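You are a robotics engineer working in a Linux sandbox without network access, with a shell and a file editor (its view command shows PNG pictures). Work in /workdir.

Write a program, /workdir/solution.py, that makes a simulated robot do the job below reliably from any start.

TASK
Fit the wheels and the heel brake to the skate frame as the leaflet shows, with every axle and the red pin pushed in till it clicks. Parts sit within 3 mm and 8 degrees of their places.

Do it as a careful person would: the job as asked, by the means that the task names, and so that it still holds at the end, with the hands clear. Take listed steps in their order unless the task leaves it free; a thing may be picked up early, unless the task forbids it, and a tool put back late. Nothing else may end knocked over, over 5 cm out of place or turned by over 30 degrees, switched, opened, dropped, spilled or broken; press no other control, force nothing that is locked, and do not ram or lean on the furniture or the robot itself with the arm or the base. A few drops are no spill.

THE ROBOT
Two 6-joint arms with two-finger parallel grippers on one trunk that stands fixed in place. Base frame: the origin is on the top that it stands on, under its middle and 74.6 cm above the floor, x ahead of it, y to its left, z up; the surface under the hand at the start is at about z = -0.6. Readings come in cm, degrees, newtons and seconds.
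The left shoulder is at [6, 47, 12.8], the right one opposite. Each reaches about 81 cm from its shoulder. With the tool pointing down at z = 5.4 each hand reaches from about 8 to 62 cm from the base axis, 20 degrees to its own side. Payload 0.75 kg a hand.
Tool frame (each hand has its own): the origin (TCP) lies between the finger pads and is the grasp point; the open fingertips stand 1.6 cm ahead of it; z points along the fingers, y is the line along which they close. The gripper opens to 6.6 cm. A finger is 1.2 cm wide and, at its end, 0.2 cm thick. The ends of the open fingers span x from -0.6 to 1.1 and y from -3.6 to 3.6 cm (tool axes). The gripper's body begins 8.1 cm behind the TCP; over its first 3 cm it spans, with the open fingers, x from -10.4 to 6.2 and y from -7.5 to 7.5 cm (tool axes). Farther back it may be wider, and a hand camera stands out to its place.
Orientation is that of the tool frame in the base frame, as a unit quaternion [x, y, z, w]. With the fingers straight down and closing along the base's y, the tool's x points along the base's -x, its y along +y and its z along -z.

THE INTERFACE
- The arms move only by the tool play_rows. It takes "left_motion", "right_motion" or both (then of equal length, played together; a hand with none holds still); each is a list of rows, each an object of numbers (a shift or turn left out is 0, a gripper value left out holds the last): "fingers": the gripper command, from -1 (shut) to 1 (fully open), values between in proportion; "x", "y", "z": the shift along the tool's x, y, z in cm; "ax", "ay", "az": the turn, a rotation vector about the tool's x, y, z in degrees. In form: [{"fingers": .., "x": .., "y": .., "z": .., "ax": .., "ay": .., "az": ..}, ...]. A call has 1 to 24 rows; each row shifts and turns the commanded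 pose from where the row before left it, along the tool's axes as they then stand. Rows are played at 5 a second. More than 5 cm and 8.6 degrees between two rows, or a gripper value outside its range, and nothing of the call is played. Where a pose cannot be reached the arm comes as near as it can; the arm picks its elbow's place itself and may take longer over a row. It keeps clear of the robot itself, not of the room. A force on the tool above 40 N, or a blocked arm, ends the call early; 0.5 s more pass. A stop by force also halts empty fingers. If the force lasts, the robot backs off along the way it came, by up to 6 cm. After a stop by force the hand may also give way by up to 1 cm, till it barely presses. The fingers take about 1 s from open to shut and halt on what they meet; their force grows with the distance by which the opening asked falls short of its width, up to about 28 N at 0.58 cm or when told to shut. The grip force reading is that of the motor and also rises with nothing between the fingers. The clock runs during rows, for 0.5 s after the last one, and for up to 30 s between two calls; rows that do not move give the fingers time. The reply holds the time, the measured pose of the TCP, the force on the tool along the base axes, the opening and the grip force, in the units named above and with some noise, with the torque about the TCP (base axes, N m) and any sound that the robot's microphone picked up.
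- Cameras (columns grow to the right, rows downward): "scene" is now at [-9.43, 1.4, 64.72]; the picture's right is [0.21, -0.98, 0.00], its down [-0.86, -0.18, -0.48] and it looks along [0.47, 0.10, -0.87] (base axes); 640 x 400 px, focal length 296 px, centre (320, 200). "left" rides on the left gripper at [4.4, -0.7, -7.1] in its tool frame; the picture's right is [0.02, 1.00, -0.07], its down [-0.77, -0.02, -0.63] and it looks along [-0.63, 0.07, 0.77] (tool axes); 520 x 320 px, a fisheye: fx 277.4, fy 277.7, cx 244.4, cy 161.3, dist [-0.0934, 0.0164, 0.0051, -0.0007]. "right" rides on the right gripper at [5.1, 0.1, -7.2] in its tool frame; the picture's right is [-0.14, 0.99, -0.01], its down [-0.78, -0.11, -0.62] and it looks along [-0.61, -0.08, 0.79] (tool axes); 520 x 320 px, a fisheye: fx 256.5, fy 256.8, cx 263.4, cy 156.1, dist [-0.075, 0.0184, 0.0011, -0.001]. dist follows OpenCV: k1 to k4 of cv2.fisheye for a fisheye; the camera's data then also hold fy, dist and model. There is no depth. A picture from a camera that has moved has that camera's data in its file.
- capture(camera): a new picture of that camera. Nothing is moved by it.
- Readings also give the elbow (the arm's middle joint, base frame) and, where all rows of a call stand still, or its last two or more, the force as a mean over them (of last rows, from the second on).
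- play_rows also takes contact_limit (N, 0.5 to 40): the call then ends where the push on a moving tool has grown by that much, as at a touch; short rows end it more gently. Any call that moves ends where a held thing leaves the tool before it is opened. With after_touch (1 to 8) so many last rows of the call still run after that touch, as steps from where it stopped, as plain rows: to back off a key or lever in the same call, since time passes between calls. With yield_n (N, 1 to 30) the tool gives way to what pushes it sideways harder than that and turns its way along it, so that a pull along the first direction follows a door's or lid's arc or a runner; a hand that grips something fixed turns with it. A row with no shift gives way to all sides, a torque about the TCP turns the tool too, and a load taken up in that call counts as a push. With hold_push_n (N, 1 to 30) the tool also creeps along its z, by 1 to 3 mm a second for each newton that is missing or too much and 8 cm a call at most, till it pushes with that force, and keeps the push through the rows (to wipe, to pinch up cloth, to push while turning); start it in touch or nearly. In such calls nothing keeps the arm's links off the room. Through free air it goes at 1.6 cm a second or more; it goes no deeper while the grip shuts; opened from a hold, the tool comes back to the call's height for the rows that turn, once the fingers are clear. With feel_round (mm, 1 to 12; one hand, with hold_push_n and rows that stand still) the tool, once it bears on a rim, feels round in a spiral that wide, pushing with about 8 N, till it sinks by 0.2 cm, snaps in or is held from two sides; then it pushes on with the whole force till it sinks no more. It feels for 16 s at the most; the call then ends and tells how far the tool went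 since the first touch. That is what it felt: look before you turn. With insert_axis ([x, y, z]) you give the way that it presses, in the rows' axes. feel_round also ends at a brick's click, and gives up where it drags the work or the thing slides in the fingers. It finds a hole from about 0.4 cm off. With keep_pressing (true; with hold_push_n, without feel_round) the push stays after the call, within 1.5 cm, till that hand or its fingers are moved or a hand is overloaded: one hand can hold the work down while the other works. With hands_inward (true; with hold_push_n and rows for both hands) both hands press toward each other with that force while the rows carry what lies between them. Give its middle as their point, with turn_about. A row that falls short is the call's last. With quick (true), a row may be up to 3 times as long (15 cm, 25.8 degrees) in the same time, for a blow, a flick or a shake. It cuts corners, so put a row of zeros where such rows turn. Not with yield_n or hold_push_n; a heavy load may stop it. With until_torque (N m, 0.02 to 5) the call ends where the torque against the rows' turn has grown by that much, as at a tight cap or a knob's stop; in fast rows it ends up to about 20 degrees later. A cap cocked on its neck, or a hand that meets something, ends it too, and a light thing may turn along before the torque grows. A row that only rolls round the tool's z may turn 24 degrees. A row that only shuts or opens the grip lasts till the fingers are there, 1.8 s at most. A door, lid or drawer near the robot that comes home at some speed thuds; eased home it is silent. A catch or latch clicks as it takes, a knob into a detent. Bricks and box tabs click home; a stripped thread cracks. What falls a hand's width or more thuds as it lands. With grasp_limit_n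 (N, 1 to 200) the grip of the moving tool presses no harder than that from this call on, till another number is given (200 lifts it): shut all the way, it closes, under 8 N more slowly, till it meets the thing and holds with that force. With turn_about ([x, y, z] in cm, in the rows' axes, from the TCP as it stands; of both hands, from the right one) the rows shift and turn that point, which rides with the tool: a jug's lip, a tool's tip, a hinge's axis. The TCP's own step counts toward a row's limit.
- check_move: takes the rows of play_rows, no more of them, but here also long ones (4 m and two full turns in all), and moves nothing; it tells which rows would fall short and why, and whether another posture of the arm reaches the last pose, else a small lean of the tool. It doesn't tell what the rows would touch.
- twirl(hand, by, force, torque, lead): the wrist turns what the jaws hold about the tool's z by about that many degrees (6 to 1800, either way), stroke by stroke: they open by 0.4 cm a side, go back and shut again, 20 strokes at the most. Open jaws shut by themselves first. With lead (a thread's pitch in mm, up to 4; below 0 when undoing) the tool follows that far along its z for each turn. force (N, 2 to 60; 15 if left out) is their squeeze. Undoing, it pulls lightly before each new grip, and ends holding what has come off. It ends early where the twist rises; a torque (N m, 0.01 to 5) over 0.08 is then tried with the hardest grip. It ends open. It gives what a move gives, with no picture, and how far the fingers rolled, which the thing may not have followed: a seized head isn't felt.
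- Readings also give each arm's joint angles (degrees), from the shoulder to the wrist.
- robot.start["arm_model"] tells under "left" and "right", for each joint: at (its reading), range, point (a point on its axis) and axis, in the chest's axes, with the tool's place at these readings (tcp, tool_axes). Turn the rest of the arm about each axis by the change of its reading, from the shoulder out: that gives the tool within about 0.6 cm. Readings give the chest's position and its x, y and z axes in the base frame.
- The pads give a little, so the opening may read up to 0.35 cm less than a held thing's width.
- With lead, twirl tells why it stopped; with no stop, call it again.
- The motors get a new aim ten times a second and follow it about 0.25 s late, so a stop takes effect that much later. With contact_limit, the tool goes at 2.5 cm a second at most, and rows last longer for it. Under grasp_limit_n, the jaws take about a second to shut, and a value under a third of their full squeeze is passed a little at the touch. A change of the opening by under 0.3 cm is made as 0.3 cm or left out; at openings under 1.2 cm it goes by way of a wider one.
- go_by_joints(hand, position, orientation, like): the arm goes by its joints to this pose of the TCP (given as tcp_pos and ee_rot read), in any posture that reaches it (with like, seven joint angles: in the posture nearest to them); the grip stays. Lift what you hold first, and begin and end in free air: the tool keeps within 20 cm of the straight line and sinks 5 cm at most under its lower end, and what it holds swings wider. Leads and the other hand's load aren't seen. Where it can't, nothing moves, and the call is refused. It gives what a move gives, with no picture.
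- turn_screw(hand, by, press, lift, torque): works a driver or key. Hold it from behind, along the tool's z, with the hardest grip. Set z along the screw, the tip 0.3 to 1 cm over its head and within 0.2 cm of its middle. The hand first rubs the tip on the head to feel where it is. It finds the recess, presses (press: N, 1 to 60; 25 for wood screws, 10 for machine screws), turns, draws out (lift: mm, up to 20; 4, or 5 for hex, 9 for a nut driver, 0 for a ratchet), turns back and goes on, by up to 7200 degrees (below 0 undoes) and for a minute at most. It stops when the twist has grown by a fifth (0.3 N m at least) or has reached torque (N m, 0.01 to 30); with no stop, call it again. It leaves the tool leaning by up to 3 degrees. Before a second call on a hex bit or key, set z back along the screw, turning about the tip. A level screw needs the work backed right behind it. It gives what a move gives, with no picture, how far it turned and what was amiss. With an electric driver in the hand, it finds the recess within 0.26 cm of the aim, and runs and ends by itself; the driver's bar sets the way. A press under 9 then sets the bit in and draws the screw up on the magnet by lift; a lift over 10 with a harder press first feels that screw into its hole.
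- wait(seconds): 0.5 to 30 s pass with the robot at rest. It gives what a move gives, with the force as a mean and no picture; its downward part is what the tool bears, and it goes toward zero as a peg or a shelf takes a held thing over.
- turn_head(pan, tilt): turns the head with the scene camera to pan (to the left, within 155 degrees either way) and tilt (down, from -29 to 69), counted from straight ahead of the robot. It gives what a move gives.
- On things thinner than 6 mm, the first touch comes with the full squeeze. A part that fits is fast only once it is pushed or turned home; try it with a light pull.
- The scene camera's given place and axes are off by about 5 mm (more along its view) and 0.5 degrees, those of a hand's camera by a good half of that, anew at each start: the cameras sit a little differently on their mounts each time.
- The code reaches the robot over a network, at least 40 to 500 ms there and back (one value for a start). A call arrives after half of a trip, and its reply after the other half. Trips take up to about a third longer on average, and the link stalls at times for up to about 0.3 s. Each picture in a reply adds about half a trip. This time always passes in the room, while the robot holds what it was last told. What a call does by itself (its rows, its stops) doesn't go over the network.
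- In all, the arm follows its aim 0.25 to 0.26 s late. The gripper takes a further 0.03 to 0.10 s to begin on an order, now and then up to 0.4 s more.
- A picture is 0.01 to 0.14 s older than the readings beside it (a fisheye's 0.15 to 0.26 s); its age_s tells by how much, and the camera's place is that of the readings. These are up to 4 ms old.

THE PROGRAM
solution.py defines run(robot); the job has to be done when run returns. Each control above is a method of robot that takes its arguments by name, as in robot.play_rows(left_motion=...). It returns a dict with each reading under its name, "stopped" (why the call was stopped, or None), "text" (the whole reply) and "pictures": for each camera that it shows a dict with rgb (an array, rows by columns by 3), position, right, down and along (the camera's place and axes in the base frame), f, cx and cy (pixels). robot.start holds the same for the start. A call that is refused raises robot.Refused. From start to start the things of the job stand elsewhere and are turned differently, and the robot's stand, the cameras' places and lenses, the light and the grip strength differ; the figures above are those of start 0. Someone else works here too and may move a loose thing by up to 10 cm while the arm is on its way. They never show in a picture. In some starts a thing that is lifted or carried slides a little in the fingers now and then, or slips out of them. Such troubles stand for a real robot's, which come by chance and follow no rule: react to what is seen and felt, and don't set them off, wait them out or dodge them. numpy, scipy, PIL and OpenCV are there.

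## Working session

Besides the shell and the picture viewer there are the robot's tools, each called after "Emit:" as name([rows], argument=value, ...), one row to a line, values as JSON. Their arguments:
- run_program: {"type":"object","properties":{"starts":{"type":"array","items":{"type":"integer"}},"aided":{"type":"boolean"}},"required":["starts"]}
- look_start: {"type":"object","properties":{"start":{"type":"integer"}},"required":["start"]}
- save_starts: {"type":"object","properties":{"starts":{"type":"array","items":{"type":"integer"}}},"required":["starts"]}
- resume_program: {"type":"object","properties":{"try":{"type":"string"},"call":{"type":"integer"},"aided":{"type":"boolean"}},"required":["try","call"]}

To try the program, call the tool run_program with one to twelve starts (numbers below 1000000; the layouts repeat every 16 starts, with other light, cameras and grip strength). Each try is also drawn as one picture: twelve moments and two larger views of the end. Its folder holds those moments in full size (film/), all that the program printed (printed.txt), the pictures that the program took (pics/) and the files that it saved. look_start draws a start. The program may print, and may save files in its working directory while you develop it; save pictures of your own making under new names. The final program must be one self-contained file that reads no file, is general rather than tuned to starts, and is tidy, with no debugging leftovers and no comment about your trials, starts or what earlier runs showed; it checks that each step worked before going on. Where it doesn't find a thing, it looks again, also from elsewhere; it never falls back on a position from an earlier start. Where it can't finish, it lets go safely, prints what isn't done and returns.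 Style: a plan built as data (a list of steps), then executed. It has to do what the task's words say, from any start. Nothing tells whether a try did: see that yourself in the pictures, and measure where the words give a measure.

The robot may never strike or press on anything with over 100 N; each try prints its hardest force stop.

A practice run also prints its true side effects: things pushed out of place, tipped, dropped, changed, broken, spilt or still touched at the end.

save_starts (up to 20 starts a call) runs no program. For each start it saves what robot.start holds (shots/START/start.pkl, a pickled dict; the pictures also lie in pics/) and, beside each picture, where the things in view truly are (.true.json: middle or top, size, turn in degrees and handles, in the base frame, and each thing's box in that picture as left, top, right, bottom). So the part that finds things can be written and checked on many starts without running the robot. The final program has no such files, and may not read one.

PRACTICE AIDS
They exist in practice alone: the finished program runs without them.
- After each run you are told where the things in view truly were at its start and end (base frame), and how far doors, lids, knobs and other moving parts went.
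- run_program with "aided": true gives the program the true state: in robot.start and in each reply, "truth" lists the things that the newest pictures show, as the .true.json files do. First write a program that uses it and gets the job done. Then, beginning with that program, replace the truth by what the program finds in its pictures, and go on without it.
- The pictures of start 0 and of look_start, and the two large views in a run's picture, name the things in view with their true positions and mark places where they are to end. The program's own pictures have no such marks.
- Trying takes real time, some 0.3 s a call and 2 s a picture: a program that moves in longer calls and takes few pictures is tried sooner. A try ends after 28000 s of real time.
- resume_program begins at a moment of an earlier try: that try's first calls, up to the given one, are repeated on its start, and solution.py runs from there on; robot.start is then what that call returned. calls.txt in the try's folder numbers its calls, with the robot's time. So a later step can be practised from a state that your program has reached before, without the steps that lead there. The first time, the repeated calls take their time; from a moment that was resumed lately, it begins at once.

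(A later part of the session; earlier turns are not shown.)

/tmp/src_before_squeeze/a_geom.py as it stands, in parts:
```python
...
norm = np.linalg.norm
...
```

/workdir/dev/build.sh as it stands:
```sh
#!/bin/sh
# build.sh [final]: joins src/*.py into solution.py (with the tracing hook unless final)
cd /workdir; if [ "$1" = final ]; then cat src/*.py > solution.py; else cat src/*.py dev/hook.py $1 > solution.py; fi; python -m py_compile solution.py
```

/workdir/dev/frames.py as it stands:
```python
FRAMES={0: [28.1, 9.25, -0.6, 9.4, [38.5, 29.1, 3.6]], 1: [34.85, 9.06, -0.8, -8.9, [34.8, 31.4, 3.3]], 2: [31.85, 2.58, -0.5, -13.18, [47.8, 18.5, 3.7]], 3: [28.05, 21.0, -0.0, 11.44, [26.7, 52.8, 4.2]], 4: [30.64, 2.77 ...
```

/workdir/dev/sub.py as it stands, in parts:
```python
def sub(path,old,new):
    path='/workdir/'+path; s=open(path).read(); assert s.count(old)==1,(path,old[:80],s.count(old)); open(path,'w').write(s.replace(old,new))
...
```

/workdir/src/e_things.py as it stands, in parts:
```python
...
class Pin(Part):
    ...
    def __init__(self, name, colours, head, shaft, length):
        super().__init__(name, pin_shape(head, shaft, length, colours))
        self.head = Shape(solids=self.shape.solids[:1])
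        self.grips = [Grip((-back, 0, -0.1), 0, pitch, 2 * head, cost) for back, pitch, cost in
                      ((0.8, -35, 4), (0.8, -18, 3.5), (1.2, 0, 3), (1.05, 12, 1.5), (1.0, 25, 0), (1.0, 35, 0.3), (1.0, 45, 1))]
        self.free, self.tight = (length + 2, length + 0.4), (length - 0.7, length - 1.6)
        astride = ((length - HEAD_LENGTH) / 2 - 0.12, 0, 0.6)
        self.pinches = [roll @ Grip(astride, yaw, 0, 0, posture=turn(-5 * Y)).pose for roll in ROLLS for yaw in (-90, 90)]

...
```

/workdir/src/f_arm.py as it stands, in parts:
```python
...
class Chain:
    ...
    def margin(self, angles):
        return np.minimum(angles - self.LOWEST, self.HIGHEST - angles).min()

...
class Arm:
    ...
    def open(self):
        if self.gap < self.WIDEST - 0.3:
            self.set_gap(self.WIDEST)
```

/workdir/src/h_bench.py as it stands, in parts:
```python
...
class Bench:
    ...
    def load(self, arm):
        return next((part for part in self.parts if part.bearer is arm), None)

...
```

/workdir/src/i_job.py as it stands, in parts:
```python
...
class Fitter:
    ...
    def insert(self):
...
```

```bash
cd /workdir && grep -n -B8 -A8 'fell short' runs/038_start102/trace.txt | grep -v 'fit#' | cut -c1-600; cat src/f_arm.py
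```

```text
520- 305   inspect: at -0.45 0.11 -0.15 0.03 -0.85 -0.60 
521- 305   press_home []
522- 307       !! right hand out of reach, approached as far as the arm can: row 2 (row 2: the arm can't take that pose from this posture; short by 2.4 cm and 3.0 degrees)
523- 307     ROWS [ 19 -41  88  -4  82  20] [ 13 -46  91  -1  86  12] [  7 -50  95   2  91   3] [  4 -50  96   3  93   0] [  2 -49  98   3  94  -2] [  1 -44  99   4  95  -4] [  1 -39 100   4  96  -2] [  1 -33 101   3  96  -2] [  1 -27 102   3  96  -1] [  1 -23 102   3  97  -1] now [-46. -43.  89.  42.  99. -24.]
524: 307     TROUBLE the right arm fell short
525- 307   back_off []
526- 308     TROUBLE the right arm doesn't reach that far
527- 308   press_home []
528- 309    travel: right q [  2 -18 103   1  95   1] at [ 26.6 -45.9  24.9]
529- 312    travel: left q [ -83    0  129   43   47 -116] at [19.3 21.4  7.6]
531- 314    set_gap: 0.00 -> 0.00 (26 N)
532- 315    settle: miss 0.01 0.03 -0.06 -0.12 -0.05 0.13
# ---------------------------------------------------------------- the arms

class Trouble(Exception):
    """Something did not go as it should."""


class Hopeless(Trouble):
    """Trying again would not help."""


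class Link:
    """Passes calls on to the robot, and counts the clicks that it hears."""

    def __init__(self, robot):
        self.robot, self.start, self.clicks = robot, robot.start, 0
        self.arms = [Arm(self, side) for side in ("left", "right")]

    def call(self, control, **arguments):
        try:
            reply = getattr(self.robot, control)(**arguments)
        except self.robot.Refused as refusal:
            raise Trouble(f"the robot refused: {refusal}") from refusal
        self.clicks += any(sound in reply["text"] for sound in ("snap", "click")) - ("pop" in reply["text"])
        return reply

    def view(self, camera):
        return View(self.call("capture", camera=camera)["pictures"][camera])


class Chain:
    """An arm's links. Its angles: waist, upper arm's lean, elbow, forearm roll, wrist bend, wrist roll."""

    AXES = (Z, Y, Y, Z, Y, Z)
    LOWEST = np.array([-125, -50, 20, -140, 16, -168])
    HIGHEST = np.array([125, 78, 158, 140, 121, 168])

    def __init__(self, model, chest):
        corners = np.array([model["point"][1], model["point"][3], model["point"][5], model["tcp"]])
        self.shoulder = corners[0] + chest
        self.upper, self.fore, self.hand = norm(np.diff(corners, axis=0), axis=1)

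    def frames(self, angles):
        """The frame before each joint, and last the tool's."""
        frames = [shift(self.shoulder)]
        for axis, angle, length in zip(self.AXES, angles, (0, self.upper, self.fore, 0, 0, self.hand)):
            frames.append(frames[-1] @ turn(axis * angle) @ shift(Z * length))
        return frames

    def tool(self, angles):
        return self.frames(angles)[-1]

    def twists(self, angles):
        """The hand's twist for a degree of each joint."""
        return np.vstack([leeway(joint, 0, axis) for joint, axis in zip(self.frames(angles), self.AXES)])

    def levers(self, angles):
        """How far the tool point goes for a radian of each joint."""
        slide, spin = np.hsplit(np.degrees(self.twists(angles)), 2)
        return slide + np.cross(spin, self.tool(angles)[:3, 3])

    def angles(self, tool):
        """The angles for a tool pose; beyond its reach the arm points there, stretched."""
        wrist = carry(tool, -self.hand * Z) - self.shoulder
        elbow = np.arccos(np.clip((wrist @ wrist - self.upper ** 2 - self.fore ** 2) / (2 * self.upper * self.fore), -1, 1))
        lean = (np.arctan2(norm(wrist[:2]), wrist[2])
                - np.arctan2(self.fore * np.sin(elbow), self.upper + self.fore * np.cos(elbow)))
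        waist = heading(wrist)
        rest = (turn(Z * waist) @ turn(Y * np.degrees(lean + elbow))).T @ tool
        wrist_angles = (np.arctan2(rest[1, 2], rest[0, 2]), np.arccos(np.clip(rest[2, 2], -1, 1)),
                        np.arctan2(rest[2, 1], -rest[2, 0]))
        return np.r_[waist, np.degrees([lean, elbow, *wrist_angles])]

    def margin(self, angles):
        return np.minimum(angles - self.LOWEST, self.HIGHEST - angles).min()

    def standoff(self, angles, gap):
        """How far the hand is from the zone round the arm's own foot, which the robot won't enter."""
        hand = np.array([(0, side * y, z, radius) for side in (-1, 1)
                         for y, z, radius in ((gap / 2, 0, 3.6), (gap / 2, -4.6, 5.5), (1.9, -14, 10))])
        points = carry(self.tool(angles), hand[:, :3]) - self.shoulder
        beyond = np.maximum([norm(points[:, :2], axis=1) - 9, points[:, 2] + 5.5], 0)
        return (norm(beyond, axis=0) - hand[:, 3]).min()


class Arm:
    """Moves one arm, making up for the offsets, the friction and the softness of its joints."""

    SLACK = np.array([0.25, 0.4, 0.35, 0.22, 0.2, 0.22])
    STIFFNESS = np.array([120, 350, 330, 140, 250, 13])
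    CLOSE_ENOUGH = np.array([0.03, 0.03, 0.04, 0.35, 0.35, 0.35])
    WIDEST = 6.6
    LONGEST_LAG = 5.2

    def __init__(self, link, side):
        self.link, self.side = link, side
        self.chain = Chain(link.start["arm_model"][side], link.start["chest position"])
        self.home = np.array([12 if side == "left" else 2, -18, 102, 0, 96, 0])
        self.offsets, self.sag, self.push = np.zeros((3, 6))
        self.slack, self.mishaps = self.SLACK, []
        self.command = self.note(link.start)
        self.bracket = self.mount = inv(self.command) @ camera_pose(link.start["pictures"][side])

    @property
    def angles(self):
        return self.read + self.offsets

    @property
    def pose(self):
        return self.chain.tool(self.angles)

    @property
    def parked(self):
        return np.abs(self.angles - self.home).max() < 10

    @property
    def pressed(self):
        return norm(self.force) > 18

    def balls(self, angles, gap):
        """Middles and radii of balls that stand for the hand and the forearm."""
        frames = self.chain.frames(angles)
        hand = [(x, side * (gap / 2 + y), 1.68 - back, 0) for side in (-1, 1) for back in (0, 0.7, 1.5, 2.5, 4, 5.7)
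                for x in (-0.21 - 0.37 * back, 0.79 + 0.21 * back) for y in (0.1 * back, 0.19 + 0.44 * back)]
        hand += [(-0.5, y, -10, 2.7) for y in (-5.4, -2.7, 0, 2.7, 5.4)]
        hand = np.array(hand + [(0, 0, -14, 4), (-8, 0, -10.5, 2.8), (-5, 0, -13, 2.5), (*self.mount[:3, 3], 2)])
        forearm = np.linspace(frames[2][:3, 3], frames[3][:3, 3], 5)
        return np.vstack([carry(frames[-1], hand[:, :3]), forearm]), np.r_[hand[:, 3], [4] * 5]

    def strength(self, tool, way):
        """The hardest lasting push along a way that the joints' lag allows."""
        return self.LONGEST_LAG / np.abs(self.chain.levers(self.chain.angles(tool)) @ way / self.STIFFNESS).max()

    def note(self, reply):
        tool = pose(Rotation.from_quat(reply[self.side + "_ee_rot"]).as_matrix(), reply[self.side + "_tcp_pos"])
        self.read = self.chain.angles(tool)
        self.gap, self.force = reply[self.side + "_finger_gap"], np.array(reply[self.side + "_force"])
        return tool

    def look(self):
        view = self.link.view(self.side)
        self.read = self.chain.angles(view.pose @ inv(self.bracket))
        view.arm, view.pose = self, self.pose @ self.mount
        return view

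    def play(self, rows, **options):
        reply = self.link.call("play_rows", **{self.side + "_motion": rows}, **options)
        self.note(reply)
        if reply["stopped"] or "as far as" in reply["text"] or "now the measured" in reply["text"]:
            for arm in self.link.arms if reply["stopped"] else [self]:
                arm.command, arm.push = arm.note(reply), np.zeros(6)
            raise self.mishap(reply["stopped"] or f"the {self.side} arm fell short")

    def mishap(self, what):
        """A trouble that makes the present posture less liked."""
        self.mishaps.append(self.angles)
        return Trouble(what.split(" (the readings")[0])

    def order(self, postures, **options):
        """Plays one row for each set of joint angles."""
        command, rows = self.command, []
        for angles in postures:
            step = difference(inv(command) @ self.chain.tool(angles), SAME).round(2)
            command = command @ moved(SAME, step)
            rows.append(dict(zip(("x", "y", "z", "ax", "ay", "az"), step.tolist())))
        self.play(rows, **options)
        self.command = command

    def send(self, path):
        """Commands a series of joint angles, and gives the arm time to come to rest."""
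        postures = []
        for before, after in zip([self.chain.angles(self.command), *path], path):
            step = difference(self.chain.tool(after), self.chain.tool(before))
            pieces = int(max(norm(step[:3]) / 4.4, norm(step[3:]) / 7.8)) + 1
            postures.extend(np.linspace(before, after, pieces + 1)[1:])
        postures += [path[-1]] * 2
        for first in range(0, len(postures), 24):
            self.order(postures[first:first + 24])

    def surge(self, way, extra):
        """Adds to the push for a moment; for more than the motors can add, it takes a short run-up."""
        steady, give = self.chain.angles(self.command), self.chain.levers(self.angles) @ way / self.STIFFNESS
        run_up = [steady - self.push - (extra - 3) * give] * 3 if extra > 6.5 else []
        self.order(run_up + [steady + min(extra, 5.5) * give] * 2 + [steady] * 3, quick=True)

    def follow(self, path, force=None):
        """Leads each joint by what its friction takes, and by what a push with that force takes.

        With no force given the hand is in free air, and where it comes to rest tells the joints' sag and slack.
        """
        push = np.zeros(6) if force is None else self.chain.levers(path[-1]) @ force / self.STIFFNESS
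        pushes = np.linspace(self.push, push, int(np.abs(push - self.push).max() / 0.8) + 2)[1:]
        path = [*path] + [path[-1]] * (len(pushes) - len(path))
        lead = np.clip(self.chain.angles(self.command) - self.push - self.read - self.sag, -self.slack, self.slack)
        way, orders = np.zeros(6), []
        for row, (before, after) in enumerate(zip([self.angles, *path], path)):
            way = np.where(np.abs(after - before) > 1e-6, np.sign(after - before), way)
            lead = np.where(way, way * self.slack, 0.7 * lead)
            orders.append(after - self.offsets + self.sag + lead + pushes[min(row, len(pushes) - 1)])
        self.push = push
        far = np.abs(path[-1] - self.angles).max() > 5
        self.send(orders)
        if force is None and not self.pressed:
            miss = np.clip(path[-1] - self.angles, -0.8, 0.8) * np.abs(way)
            self.sag = self.sag + (0.75 if far else 0.5) * miss
            self.slack = np.clip(self.slack + (0.05 if far else 0.2) * miss * way, 0.4 * self.SLACK, 2.5 * self.SLACK)

    def paced(self, corners, speed):
        """Joint angles row by row along a path, easing in and out."""
        corners = np.array(corners)
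        marks = np.r_[0, np.cumsum(self.lengths(corners) + 1e-9)]
        strides = np.array([0.1])
        while strides.sum() < marks[-1]:
            rows = np.arange(len(strides) + 1)
            strides = np.minimum(np.minimum(0.8 * (rows + 1), 0.1 * (rows[::-1] + 1) ** 2), speed)
        places = np.cumsum(strides) * marks[-1] / strides.sum()
        return np.transpose([np.interp(places, marks, joint) for joint in corners.T])

    def lengths(self, path):
        """How long each piece of a path is, turns counted in."""
        tools = [self.chain.tool(angles) for angles in path]
        steps = np.array([difference(after, before) for before, after in zip(tools, tools[1:])])
        return np.max([norm(steps[:, :3], axis=1), 0.55 * norm(steps[:, 3:], axis=1),
                       0.4 * np.abs(np.diff(path, axis=0)).max(axis=1)], axis=0)

    def line(self, goal):
        """The joint angles along a straight way; joints that are as good as there stay put."""
        tool = self.pose
        step = difference(goal, tool)
        parts = np.linspace(0, 1, int(norm(step[:3])) + 2)
        path = np.array([self.chain.angles(moved(tool, part * step)) for part in parts])
        if min(map(self.chain.margin, path)) < min(-3, self.chain.margin(path[0]) - 0.5):
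            raise Trouble(f"the {self.side} arm doesn't reach that far")
        if norm(step[:3]) > 0.6:
            return path
        change, levers = path[-1] - path[0], self.chain.levers(path[-1])
        spared = change[3:] * (np.abs(change) < self.CLOSE_ENOUGH)[3:]
        change += np.r_[np.linalg.solve(levers[:3].T, spared @ levers[3:]), -spared]
        return [path[0], path[0] + change * (np.abs(change) >= self.CLOSE_ENOUGH)]

    def slide(self, goal, speed=1.2, force=None):
        self.follow(self.paced(self.line(goal), speed), force)

    def settle(self, goal, within, loose=ORIGIN):
        """Goes to a pose in free air and corrects till it is there; a miss along `loose` counts less."""
        for attempt in range(7):
            miss, askew = np.split(difference(goal, self.pose), 2)
            if max(norm(miss - 0.6 * (miss @ loose) * loose), norm(askew) / 10) < within + 0.008 * attempt:
                return
            self.slide(goal)
            if self.pressed:
                return

    def bear_on(self, start, way):
        """Goes on from a pose by small steps till the tool rests on something."""
        for depth in (0.25, 0.4, 0.55, 0.75, 1.0):
            goal = shift(depth * way) @ start
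            self.slide(goal, 0.2, ORIGIN)
            if difference(goal, self.pose)[:3] @ way > 0.4 or self.force @ way < -8:
                return

    def set_gap(self, gap):
        self.play([{"fingers": float(np.interp(gap, (0, self.WIDEST), (-1, 1)))}, {}, {}])

    def open(self):
        if self.gap < self.WIDEST - 0.3:
            self.set_gap(self.WIDEST)
```

```bash
cd /workdir && cat src/h_bench.py
```

```text
# ---------------------------------------------------------------- the bench

class Room:
    """Obstacles for one arm, and the ways past them."""

    def __init__(self, arm, obstacles, gap, load=None):
        self.arm, self.obstacles, self.gap = arm, obstacles, gap
        self.load = carry(load.local, load.shape.skin[0][:50]) if load else np.zeros((0, 3))

    def clearance(self, angles):
        middles, radii = self.arm.balls(angles, min(self.gap, Arm.WIDEST))
        middles = np.vstack([middles, carry(self.arm.chain.tool(angles), self.load)])
        return (self.obstacles.distance(middles) - np.pad(radii, (0, len(self.load)))).min()

    def cost(self, tools, room=1.0):
        """How awkward these poses are, with this much room wanted; infinite if one can't be taken."""
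        arm, tilt = self.arm, angle_between(tools[0][:3, 2], -Z)
        if tilt > 100:
            return np.inf
        angles, margin, clearance = np.zeros((len(tools), 6)), np.inf, np.inf
        for posture, tool in zip(angles, tools):
            posture[:] = arm.chain.angles(tool)
            margin = min(margin, arm.chain.margin(posture - arm.offsets))
            clearance = min(clearance, self.clearance(posture) / room) if margin > 0 else 0
            if clearance < 0.1:
                return np.inf
        standoff = arm.chain.standoff(angles[0] - arm.offsets, self.gap)
        if standoff < -0.6 or np.ptp(angles, axis=0).max() > 60:
            return np.inf
        mishaps = sum(norm(angles - mishap, axis=1).min() < 8 for mishap in arm.mishaps)
        return ((tilt / 35) ** 2 + (angles[0, 5] / 200) ** 2 + 1 / min(clearance, 1) + 2 * mishaps
                + 4 * max(1 - margin / 25, 0) ** 2 + 8 * max(1 - standoff / 1.5, 0) ** 2)

    def raised(self, angles, height):
        """The posture with the arm swung up at the shoulder, till the tool is about that high."""
        reach = self.arm.chain.tool(angles)[:3, 3] - self.arm.chain.shoulder
        rise = height - reach[2] - self.arm.chain.shoulder[2]
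        straight_up = self.arm.chain.angles(shift(Z * rise) @ self.arm.chain.tool(angles))
        if self.arm.chain.margin(straight_up) > 5 and np.abs(straight_up - angles).max() < 70:
            return straight_up
        return angles - np.eye(6)[1] * np.degrees(rise / norm(reach[:2]))

    def rounded(self, corners):
        """A smooth path by these postures, and how much room it lacks at its worst, as a share of the room wanted."""
        path = np.array(corners)
        for _ in range(4):
            cuts = np.stack([0.8 * path[:-1] + 0.2 * path[1:], 0.2 * path[:-1] + 0.8 * path[1:]], 1)
            path = np.vstack([corners[0], cuts.reshape(-1, 6), corners[-1]])
        marks = np.r_[0, np.cumsum(self.arm.lengths(path))]
        places = np.linspace(0, marks[-1], int(marks[-1] / 1.5) + 2)
        path = np.transpose([np.interp(places, marks, joint) for joint in path.T])
        if self.arm.chain.margin(path) < min(self.arm.chain.margin(path[[0, -1]]), 0) - 1:
            return path, np.inf
        gaps = np.array([self.clearance(angles) for angles in path])
        wanted = np.minimum(np.minimum(gaps[0] + 0.2 * places, gaps[-1] + 0.2 * places[::-1]) - 0.3, 2.2)
        return path, ((wanted - gaps) / np.maximum(wanted, 0.4)).max()

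    def route(self, goal):
        """Joint angles along the first usual way that keeps well off everything; else the best one is bent about."""
        now, home, random = self.arm.angles, self.arm.home, np.random.default_rng(0)
        top = max(self.arm.chain.tool(angles)[2, 3] for angles in (now, goal))
        tucked = [np.r_[angles[0], 5, 95, home[3:]] for angles in (now, goal)]
        usual = [[]] + [[self.raised(now, top + rise), *between, self.raised(goal, top + rise)]
                        for between in ([], tucked) for rise in (2, 5, 9, 14, 20)]
        least, best, bent = np.inf, None, usual[-1]
        for stops in usual + [None] * 150:
            stops = bent + random.normal(0, random.uniform(3, 15), np.shape(bent)) if stops is None else stops
            path, lack = self.rounded([now, *stops, goal])
            if lack < least:
                least, best, bent = lack, path, stops if len(stops) else np.linspace(now, goal, 4)[1:3]
            if least <= 0:
                break
        if least > 0.65:
            raise Trouble(f"no free way for the {self.arm.side} arm")
        return best


class Bench:
    """The arms and the things on the table: finds the things, and moves the arms among them."""

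    HEAD_TURNS = [(5, 54), (28, 55), (-25, 55), (0, 68), (0, 42)]
    TABLE_LEVEL = -0.5

    def __init__(self, robot):
        self.link = Link(robot)
        self.arms = self.link.arms
        self.frame, rack, rest = Frame("skate frame", frame_shape()), make_rack(), make_rest()
        self.parts = [Holder("brake holder", holder_shape()), Pad("brake pad", pad_shape()), *rack.parts, *rest.parts]
        self.things = [self.frame, Thing("leaflet", leaflet_shape()), rack, rest, *self.parts]
        self.calibration = None
        self.body = rod(ORIGIN, np.array(robot.start["pictures"]["scene"]["position"]), 3) + rod(-Z, 2.5 * Z, 6.5)
        self.body += join(rod(arm.chain.shoulder - 14 * Z, arm.chain.shoulder + 3 * Z, 8) for arm in self.arms)
        for wheel in rack.parts:
            wheel.nests += [(self.frame, shift(0, y, AXLE_HEIGHT)) for y in np.linspace(*AXLE_PLACES[::3], 13)]

    @property
    def level(self):
        return self.frame.pose[2, 3] if self.frame.found else self.TABLE_LEVEL

    def load(self, arm):
        return next((part for part in self.parts if part.bearer is arm), None)

    def others(self, *without):
        return join(thing.shape.at(thing.pose) for thing in self.things if thing.found and thing not in without)

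    def screen(self, thing):
        """What may hide a thing."""
        hands = join(fingers(arm.gap).bulk().at(arm.pose) for arm in self.arms)
        return self.others(thing, *thing.contents) + hands

    def room(self, arm, gap=None, without=None):
        """The arm's room with what it holds, or for its bare hand at a part."""
        load = None if without else self.load(arm)
        wide = (-200, 200)
        bounds = Shape(solids=[Solid(grid(wide, wide, (-200, self.level))), Solid(grid(wide, (-200, -66), wide))])
        return Room(arm, self.others(load, without) + self.body + bounds, arm.gap if gap is None else gap, load)

    def travel(self, arm, goal):
        angles = goal if goal.ndim == 1 else arm.chain.angles(goal)
        if np.abs(angles - arm.angles).max() > 0.5:
            arm.follow(arm.paced(self.room(arm).route(angles), 2.5 if self.load(arm) else 4))

    def park(self, *arms):
        for arm in arms:
            if not arm.parked:
                self.travel(arm, arm.home)

    def go(self, arm, goal):
        self.park(*(other for other in self.arms if other is not arm))
        self.travel(arm, goal)

    def viewpoints(self, arm, point, distance, screen, yaw=None, sights=()):
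        """Poses of the tool that show a point, with their costs; along about that yaw or one of those sights."""
        room, eye = self.room(arm, arm.WIDEST), arm.mount[:3, 3]
        aim = shift(-eye - distance * unit(FINGERTIP + 0.5 * X - eye))
        outward = point - arm.chain.shoulder
        facing, play = (heading(outward), 90) if yaw is None else (yaw, 20)
        for swing, lean in itertools.product(range(-90, 91, 15), range(-30, 61, 10)):
            tool = shift(point) @ turn(lean * unit(np.cross(outward, Z))) @ turn(Z * (facing + swing)) @ DOWN
            for tool in (tool @ turn(pitch * Y) @ aim for pitch in ((0, -25) if sights else (0,))):
                astray = min((angle_between(point - carry(tool, eye), sight) for sight in sights), default=0)
                hidden = screen.hides(point + grid((-1, 1), (-1, 1), 0.5), carry(tool, eye)).mean()
                yield room.cost([tool], 15) + (swing / play) ** 2 + (astray / 12) ** 2 + 8 * hidden, arm, tool

    def look_from(self, viewpoints):
        cost, arm, tool = min(viewpoints, key=lambda entry: entry[0] + entry[1].parked)
        if cost == np.inf:
            raise Trouble("there is no place to look from")
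        self.go(arm, tool)
        arm.open()
        return arm.look()

    def look_at(self, thing, point, sights=()):
        screen = self.others(thing, *thing.contents)
        return self.look_from(entry for arm in self.arms
                              for entry in self.viewpoints(arm, point, thing.viewed_from, screen, sights=sights))

    def overview(self, pan, tilt):
        """A picture of the scene camera, lined up by the skate frame once that is known."""
        self.park(*self.arms)
        self.link.call("turn_head", pan=pan, tilt=tilt)
        view = self.link.view("scene")
        if self.frame.found:
            fit = view.fit(self.frame.shape, self.frame.pose, leeway(view.pose, 0.7, 0.5), self.screen(self.frame))
            view.pose = self.frame.pose @ inv(fit.pose) @ view.pose
        return view

    def lookout(self, thing, view, expected=None):
        return Lookout(thing, view, self.screen(thing), self.level, expected)

    def adopt(self, thing, frame, view):
        if thing is self.frame:
            self.calibration = Calibration(self.arms, frame)
        thing.put(frame, self.calibration)
        if thing.contents:
            thing.sort(view)

    def find(self, thing, view, least):
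        """Takes a thing's pose from a picture, if it shows there well enough; tells whether it does."""
        found = [sighting.pose for sighting in self.lookout(thing, view).sightings() if sighting.score > least]
        if found:
            self.adopt(thing, found[0], view)
        return bool(found)

    def survey(self):
        """Looks round with the scene camera till it has seen everything, or at least the frame."""
        for pan, tilt in self.HEAD_TURNS:
            view = self.overview(pan, tilt)
            if self.frame.found or self.find(self.frame, view, 1.25):
                if all([thing.bearer or self.find(thing, view, 1.05) for thing in self.things]):
                    return
        if not self.frame.found:
            raise Trouble("can't find the skate frame")

    def leads(self, thing):
        """Where to look for a thing: where it was last, where the scene camera sees its like, all over the table."""
        if thing.local is not None:
            yield thing.middle if thing.found else np.r_[thing.last_seen[:2], self.level + 3]
        for pan, tilt in self.HEAD_TURNS[:3]:
            yield from self.lookout(thing, self.overview(pan, tilt), thing.last_seen).places()
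        yield from carry(self.frame.pose, grid((6, -7, -20, 18), (0, 14, -14, 28, -28, 42, -42), 2))

    def examine(self, thing, point):
        """Looks at a point, then from other sides at what shows there; yields what two pictures agree on."""
        before, earlier, sights = None, [], []
        for _ in range(4):
            view = self.look_at(thing, point, sights)
            lookout = self.lookout(thing, view, point)
            found = lookout.sightings()
            agreed = best_first(lookout.agreed(before, sighting) for sighting in found + earlier) if before else []
            if not agreed and not (found and found[0].score > 1.15):
                return
            self.adopt(thing, (agreed + found)[0].pose, view)
            if agreed and norm(thing.middle - point) < 4:
                yield agreed[0].score, thing.pose, view
            before, earlier, point = lookout, found, thing.middle
            sights = [sight for sight in thing.sights() if angle_between(sight, point - view.eye) > 20]

    def seek(self, thing):
        """Looks for a thing with the hands' cameras; the longer it takes, the less sure a sighting will do."""
        visited, seen = [], []
        for point in self.leads(thing):
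            if all(norm(point - other) > 4 for other in visited):
                enough = max(1.5 - 0.04 * len(visited), 1.1)
                visited.append(point)
                with suppress(Trouble):
                    for sighting in self.examine(thing, point):
                        seen.append(sighting)
                        if sighting[0] > enough:
                            break
                score, frame, view = max(seen, key=itemgetter(0), default=(0, None, None))
                if score > enough:
                    thing.seen_close = True
                    return self.adopt(thing, frame, view)
                thing.lose()
        raise Hopeless(f"can't find the {thing.name}")

    def see_frame(self, arm, view):
        return self.calibration.see_frame(arm, view, self.frame.shape, self.screen(self.frame))

    def calibrate(self, arm):
        """Shows a hand's camera its own fingers, and the frame from several sides."""
        side = np.sign(arm.chain.shoulder[1])
        good = 0
        for place, yaw, distance in ((8, -70, 30), (11, 0, 21), (3, -90, 19), (0, -10, 19), (8, -45, 25), (10, -110, 22)):
            point = carry(self.frame.pose, (0, side * place - 2, 4))
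            view = self.look_from(self.viewpoints(arm, point, distance, Shape(), heading(self.frame.pose[:, 0]) + side * yaw))
            self.calibration.see_fingers(arm, view)
            good += self.see_frame(arm, view)
            if good == 4:
                return
        raise Trouble(f"the {arm.side} camera doesn't make out the frame")

    def refit(self, thing, view, shifts, turns, guesses=None):
        """Corrects a thing's pose by a picture; tells whether it was there."""
        screen, shape = self.screen(thing), thing.whole()
        fits = [view.fit(shape, guess, leeway(shift(guess[:3, 3]), shifts, turns), screen) for guess in guesses or [thing.pose]]
        coloured, fit = max(((view.coloured(shape, fit.pose, screen), fit) for fit in fits),
                            key=lambda entry: entry[0] + entry[1].merit)
        if fit.share < 0.5 or coloured < np.clip(0.95 - fit.share, 0.12, 0.35):
            return False
        thing.put(fit.pose)
        return True

    def locate(self, part, view):
        """Corrects a loose part's pose, and its stand's; what isn't there any more counts as lost."""
        base = part.unit
        tilt = 0.4 if base.lies_flat(self.level) else 4
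        if not self.refit(base, view, (0.3, 0.3, 0.2), (tilt, tilt, 2.5)):
            base.lose()
        elif base is not part and not self.refit(part, view, (0.2, 0.2, 0.1), 2):
            part.lose()
        if not part.found:
            raise Trouble(f"the {part.name} is not where it was")
```

```bash
cd /workdir && python - <<'E'
import sys; sys.path.insert(0,'dev')
from sub import sub
sub('src/f_arm.py','''    def margin(self, angles):
        return np.minimum(angles - self.LOWEST, self.HIGHEST - angles).min()
''','''    def margin(self, angles):
        """How many degrees are left to the joints' ends; the wrist also has to keep off the waist's axis."""
        _, lean, elbow = np.radians(angles).T[:3]
        outward = np.degrees(lean + self.dip(elbow)).min()
        return min(np.minimum(angles - self.LOWEST, self.HIGHEST - angles).min(), 3 * (outward - 4))
''')
sub('src/f_arm.py','''        lean = (np.arctan2(norm(wrist[:2]), wrist[2])
                - np.arctan2(self.fore * np.sin(elbow), self.upper + self.fore * np.cos(elbow)))
''','''        lean = np.arctan2(norm(wrist[:2]), wrist[2]) - self.dip(elbow)
''')
sub('src/f_arm.py','''    def angles(self, tool):
        """The angles for a tool pose;''','''    def dip(self, elbow):
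        """The angle from the upper arm down to the wrist, seen from the shoulder; all in radians."""
        return np.arctan2(self.fore * np.sin(elbow), self.upper + self.fore * np.cos(elbow))

    def angles(self, tool):
        """The angles for a tool pose;''')
sub('src/e_things.py','(length - 0.7, length - 1.6)','(length - 0.7, length - 1.6, length - 2.3)')
E
ls runs/038_start100/pics | head -8; python - <<'E'
import glob,json,re,cv2,numpy as np
ims=[]
import pickle
for s in range(32):
    f=sorted(glob.glob(f'/workdir/shots/{s}/pics/*scene.png'))[0]
    if s==0: print(open(f.replace('.png','.true.json')).read()[:600])
E
```

```text
000_left.json
000_left.png
000_right.json
000_right.png
000_scene.json
000_scene.png
006_scene.json
006_scene.png
{"time_s": 0.0, "things": [{"name": "white wheel", "centre": [38.5, 29.1, 3.6], "size": [7.2, 7.2, 3.0], "yaw": 81.0, "tilt": 90, "foot_top_z": [-0.5, 7.6], "box": [245, 126, 271, 148]}, {"name": "orange wheel", "centre": [31.8, 30.2, 3.8], "size": [7.6, 7.6, 3.0], "yaw": 81.0, "tilt": 90, "foot_top_z": [-0.3, 7.9], "box": [232, 144, 260, 167]}, {"name": "orange wheel", "centre": [40.0, 38.3, 3.8], "size": [7.6, 7.6, 3.0], "yaw": -100.0, "tilt": 90, "foot_top_z": [-0.1, 7.7], "box": [214, 115, 240, 138]}, {"name": "white wheel", "centre": [33.3, 39.4, 3.6], "size": [7.2, 7.2, 3.0], "yaw": 81.0
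```

```bash
cd /workdir && python - <<'E'
import glob,json,re,cv2,numpy as np
ims=[]
runs={}
for d in sorted(glob.glob('runs/0[23]*_start*')):
    s=int(d.split('start')[1].split('_')[0]); 
    p=[f for f in sorted(glob.glob(d+'/pics/*_scene.png')) if not f.endswith('000_scene.png')]
    if p: runs[s]=p[0]
print(sorted(runs))
for s,f in sorted(runs.items()):
    c=json.load(open(f.replace('.png','.json')))
    T=json.load(open(sorted(glob.glob(f'shots/{s%16}/pics/*scene.true.json'))[0]))['things']
    t=[t for t in T if t['name']=='skate leaflet']
    im=cv2.imread(f)
    g=cv2.cvtColor(im,cv2.COLOR_BGR2GRAY)
    if not t: continue
    p=np.array(t[0]['centre'])-c['position']
    u=c['f']*(p@c['right'])/(p@c['along'])+c['cx']; v=c['f']*(p@c['down'])/(p@c['along'])+c['cy']
    crop=cv2.getRectSubPix(im,(150,100),(u,v)); crop=cv2.resize(crop,None,fx=1.7,fy=1.7,interpolation=cv2.INTER_CUBIC)
    cv2.putText(crop,str(s),(2,14),0,0.5,(0,255,255),1); ims.append(crop)
while len(ims)%6: ims.append(ims[0]*0)
cv2.imwrite('/tmp/a.png',np.vstack([np.hstack(ims[i:i+6]) for i in range(0,len(ims),6)]))
E
```

```text
[0, 1, 2, 3, 4, 5, 6, 7, 8, 9, 10, 11, 12, 13, 14, 15, 32, 33, 34, 35, 36, 37, 38, 39, 40, 43, 100, 101, 102, 103, 104, 105, 106, 107]
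```

View /tmp/a.png

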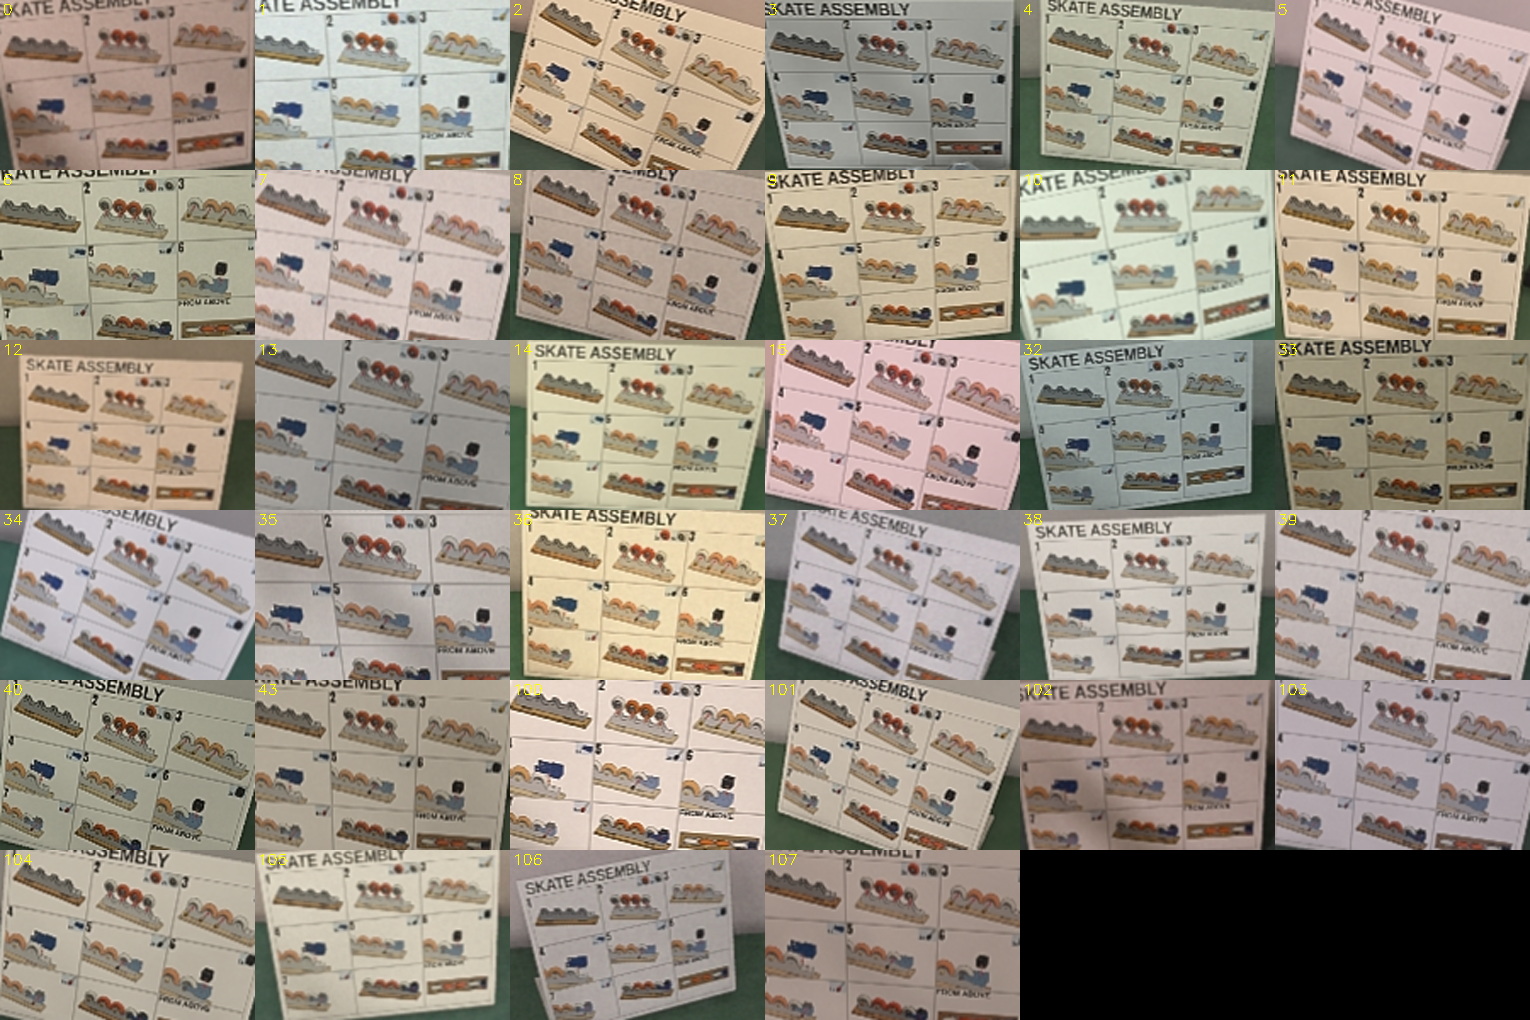

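```bash
cd /workdir; dev/build.sh && time python dev/plans.py 2>&1 | tail -20 | cut -c1-200
```

```text
real	0m0.510s
user	0m0.599s
sys	0m0.069s
```

```bash
cd /workdir && cat dev/plans.py | head -40
```

```text
# plans.py layouts... : plans every step offline from the true start places
exec(open('/workdir/dev/tools.py').read()); exec(open('/workdir/dev/frames.py').read())
def setup(s):
    b=blank(s); T=truth(s); f=FRAMES[s%16]; one=lambda n:[t for t in T if t['name']==n]
    lv=one('axle rest')[0]['foot_top_z'][0]; b.calibration=Calibration(b.arms,standing((f[0],f[1],lv),f[3])); b.frame.put(b.calibration.pose,b.calibration)
    at=lambda t,yaw,sh:standing((*t['centre'][:2],lv),yaw)@shift(-sh.middle*[1,1,0])
    for th,n in zip(b.things[1:6],('skate leaflet','wheel rack','axle rest','brake holder','brake pad')):
        if not one(n): print('no',n); continue
        t=one(n)[0]; th.put(at(t,t['yaw']+90,th.shape),b.calibration); th.seen_close=True
        for p in th.contents:
            q=one(p.name)[0]; T.remove(q); p.put(min(th.places(p),key=lambda P:norm(carry(P,p.shape.middle)-q['centre'])))
    return b
def goto(b,arm,tool):
    t0=time.time(); q=arm.chain.angles(tool) if tool.ndim==2 else tool; r=b.room(arm)
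    try: lack=r.rounded(r.route(q))[1]
    except Trouble: lack=9
    arm.read=q; return ' [route %.1f %.0fs]'%(lack,time.time()-t0) if lack>0.2 or time.time()-t0>2 else ''
if __name__=='__main__':
  for s in map(int,sys.argv[1:]):
    b=setup(s); out=[]
    for st in make_plan():
        F=Fitter(b,st)
        if not F.part.found: out.append('-'); F.part.put(F.seat(),F.base); continue
        txt=''
        for _ in range(3):
            try: h=F.choose()
            except Trouble: txt+='NONE'; break
            d=np.allclose(h.target,F.seat())
            F.parts=[h.part]; a,p=h.arm,h.part; a.gap=h.grip.width+h.grip.spare; tool=p.pose@h.pick(p.pose)[1]
            txt+='%s%.0f/%.0f'%(a.side[0],b.room(a,without=p).cost([tool,tool@h.HOVER]),b.room(a,h.grip.width+.8,p).cost([h.target@h.place]))+('' if d else '>')
            txt+=goto(b,a,tool@h.HOVER); a.read=a.chain.angles(h.LIFT@tool); p.bearer,p.local=a,inv(h.place); a.gap=h.grip.width
            txt+=goto(b,a,F.goal(p.free[0]) if d else h.LIFT@h.target@h.place); p.put(h.target,F.base if d else b.calibration); a.read=a.chain.angles(h.target@h.place@h.CLEAR)
            txt+=goto(b,a,a.home)
            if d: break
        F.part.put(F.seat(),F.base); out.append(txt)
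    print(s,' '.join(out),flush=True)
```

```bash
cd /workdir && (python dev/plans.py 0 1 2 3 4 5 6 7 > /tmp/p1.txt 2>&1 & python dev/plans.py 8 9 10 11 12 13 14 15 > /tmp/p2.txt 2>&1; wait); cat /tmp/p1.txt /tmp/p2.txt | cut -c1-220
```

```text
0 l1/2 l1/1 l1/1 l1/1 l4/3 r4/3 r4/3 r1/1 r4/3 r1/2 r4/3
1 l1/2 l1/1 l1/1 l1/1 r4/6 r4/4 r4/3 r1/1 r4/3 r1/2 r11/6
2 l1/3 l1/2 l1/1 l1/1 l3/4 [route -0.1 2s] r4/3 r3/4 r1/1 r3/3 r1/2 r4/3
3 l1/1 l1/1 l2/1 l2/1 l4/3 r4/7 r4/4 r1/1 r4/3 r3/2 r4/3
4 l1/2 l1/2 l1/1 l1/1 r4/3 r4/3 r3/4 r1/1 r3/3 r1/2 r4/3
5 l1/2 l1/1 l1/1 l1/1 r4/7 r4/4 r4/3 r1/1 r4/3 r1/2 r4/3
6 l1/1 l1/1 l3/1 l1/1 r4/9 r4/5 r4/3 r1/1 r4/3 r1/2 r4/3
7 l1/2 l1/1 l1/1 l1/1 l4/3 l5/3 r4/3 r1/1 r4/3 r1/2 r4/3
8 l1/3 l1/2 l1/1 l1/1 r4/4 r5/3 r5/3 r1/1 r3/3 r1/2 r4/6
9 l1/6 l1/4 l1/2 l1/1 r5/3 r3/4 r3/4 r2/1 r3/3 r1/2 r4/3
10 l1/4 l1/2 l1/1 l1/1 r4/3 r4/3 r5/3 r1/1 r3/3 r1/2 r7/3
11 l1/1 l1/1 l1/1 l10/1 l4/4 r4/5 r5/3 r1/1 r3/3 r3/3 r4/3
12 l1/4 l1/2 l1/2 l1/1 r4/3 r3/4 r2/7 r1/1 r4/3 r1/2 r12/6
13 l1/2 l1/1 l1/1 l1/1 r4/7 r4/4 r5/3 r1/1 r3/3 r1/2 r4/3
14 l1/2 l1/1 l1/1 l1/1 r4/5 r4/4 r5/3 r1/1 r4/3 r1/2 r6/3
15 l1/2 l1/1 l1/1 l1/1 r5/8 r5/5 r3/4 r1/1 r3/3 r1/2 r4/3
```

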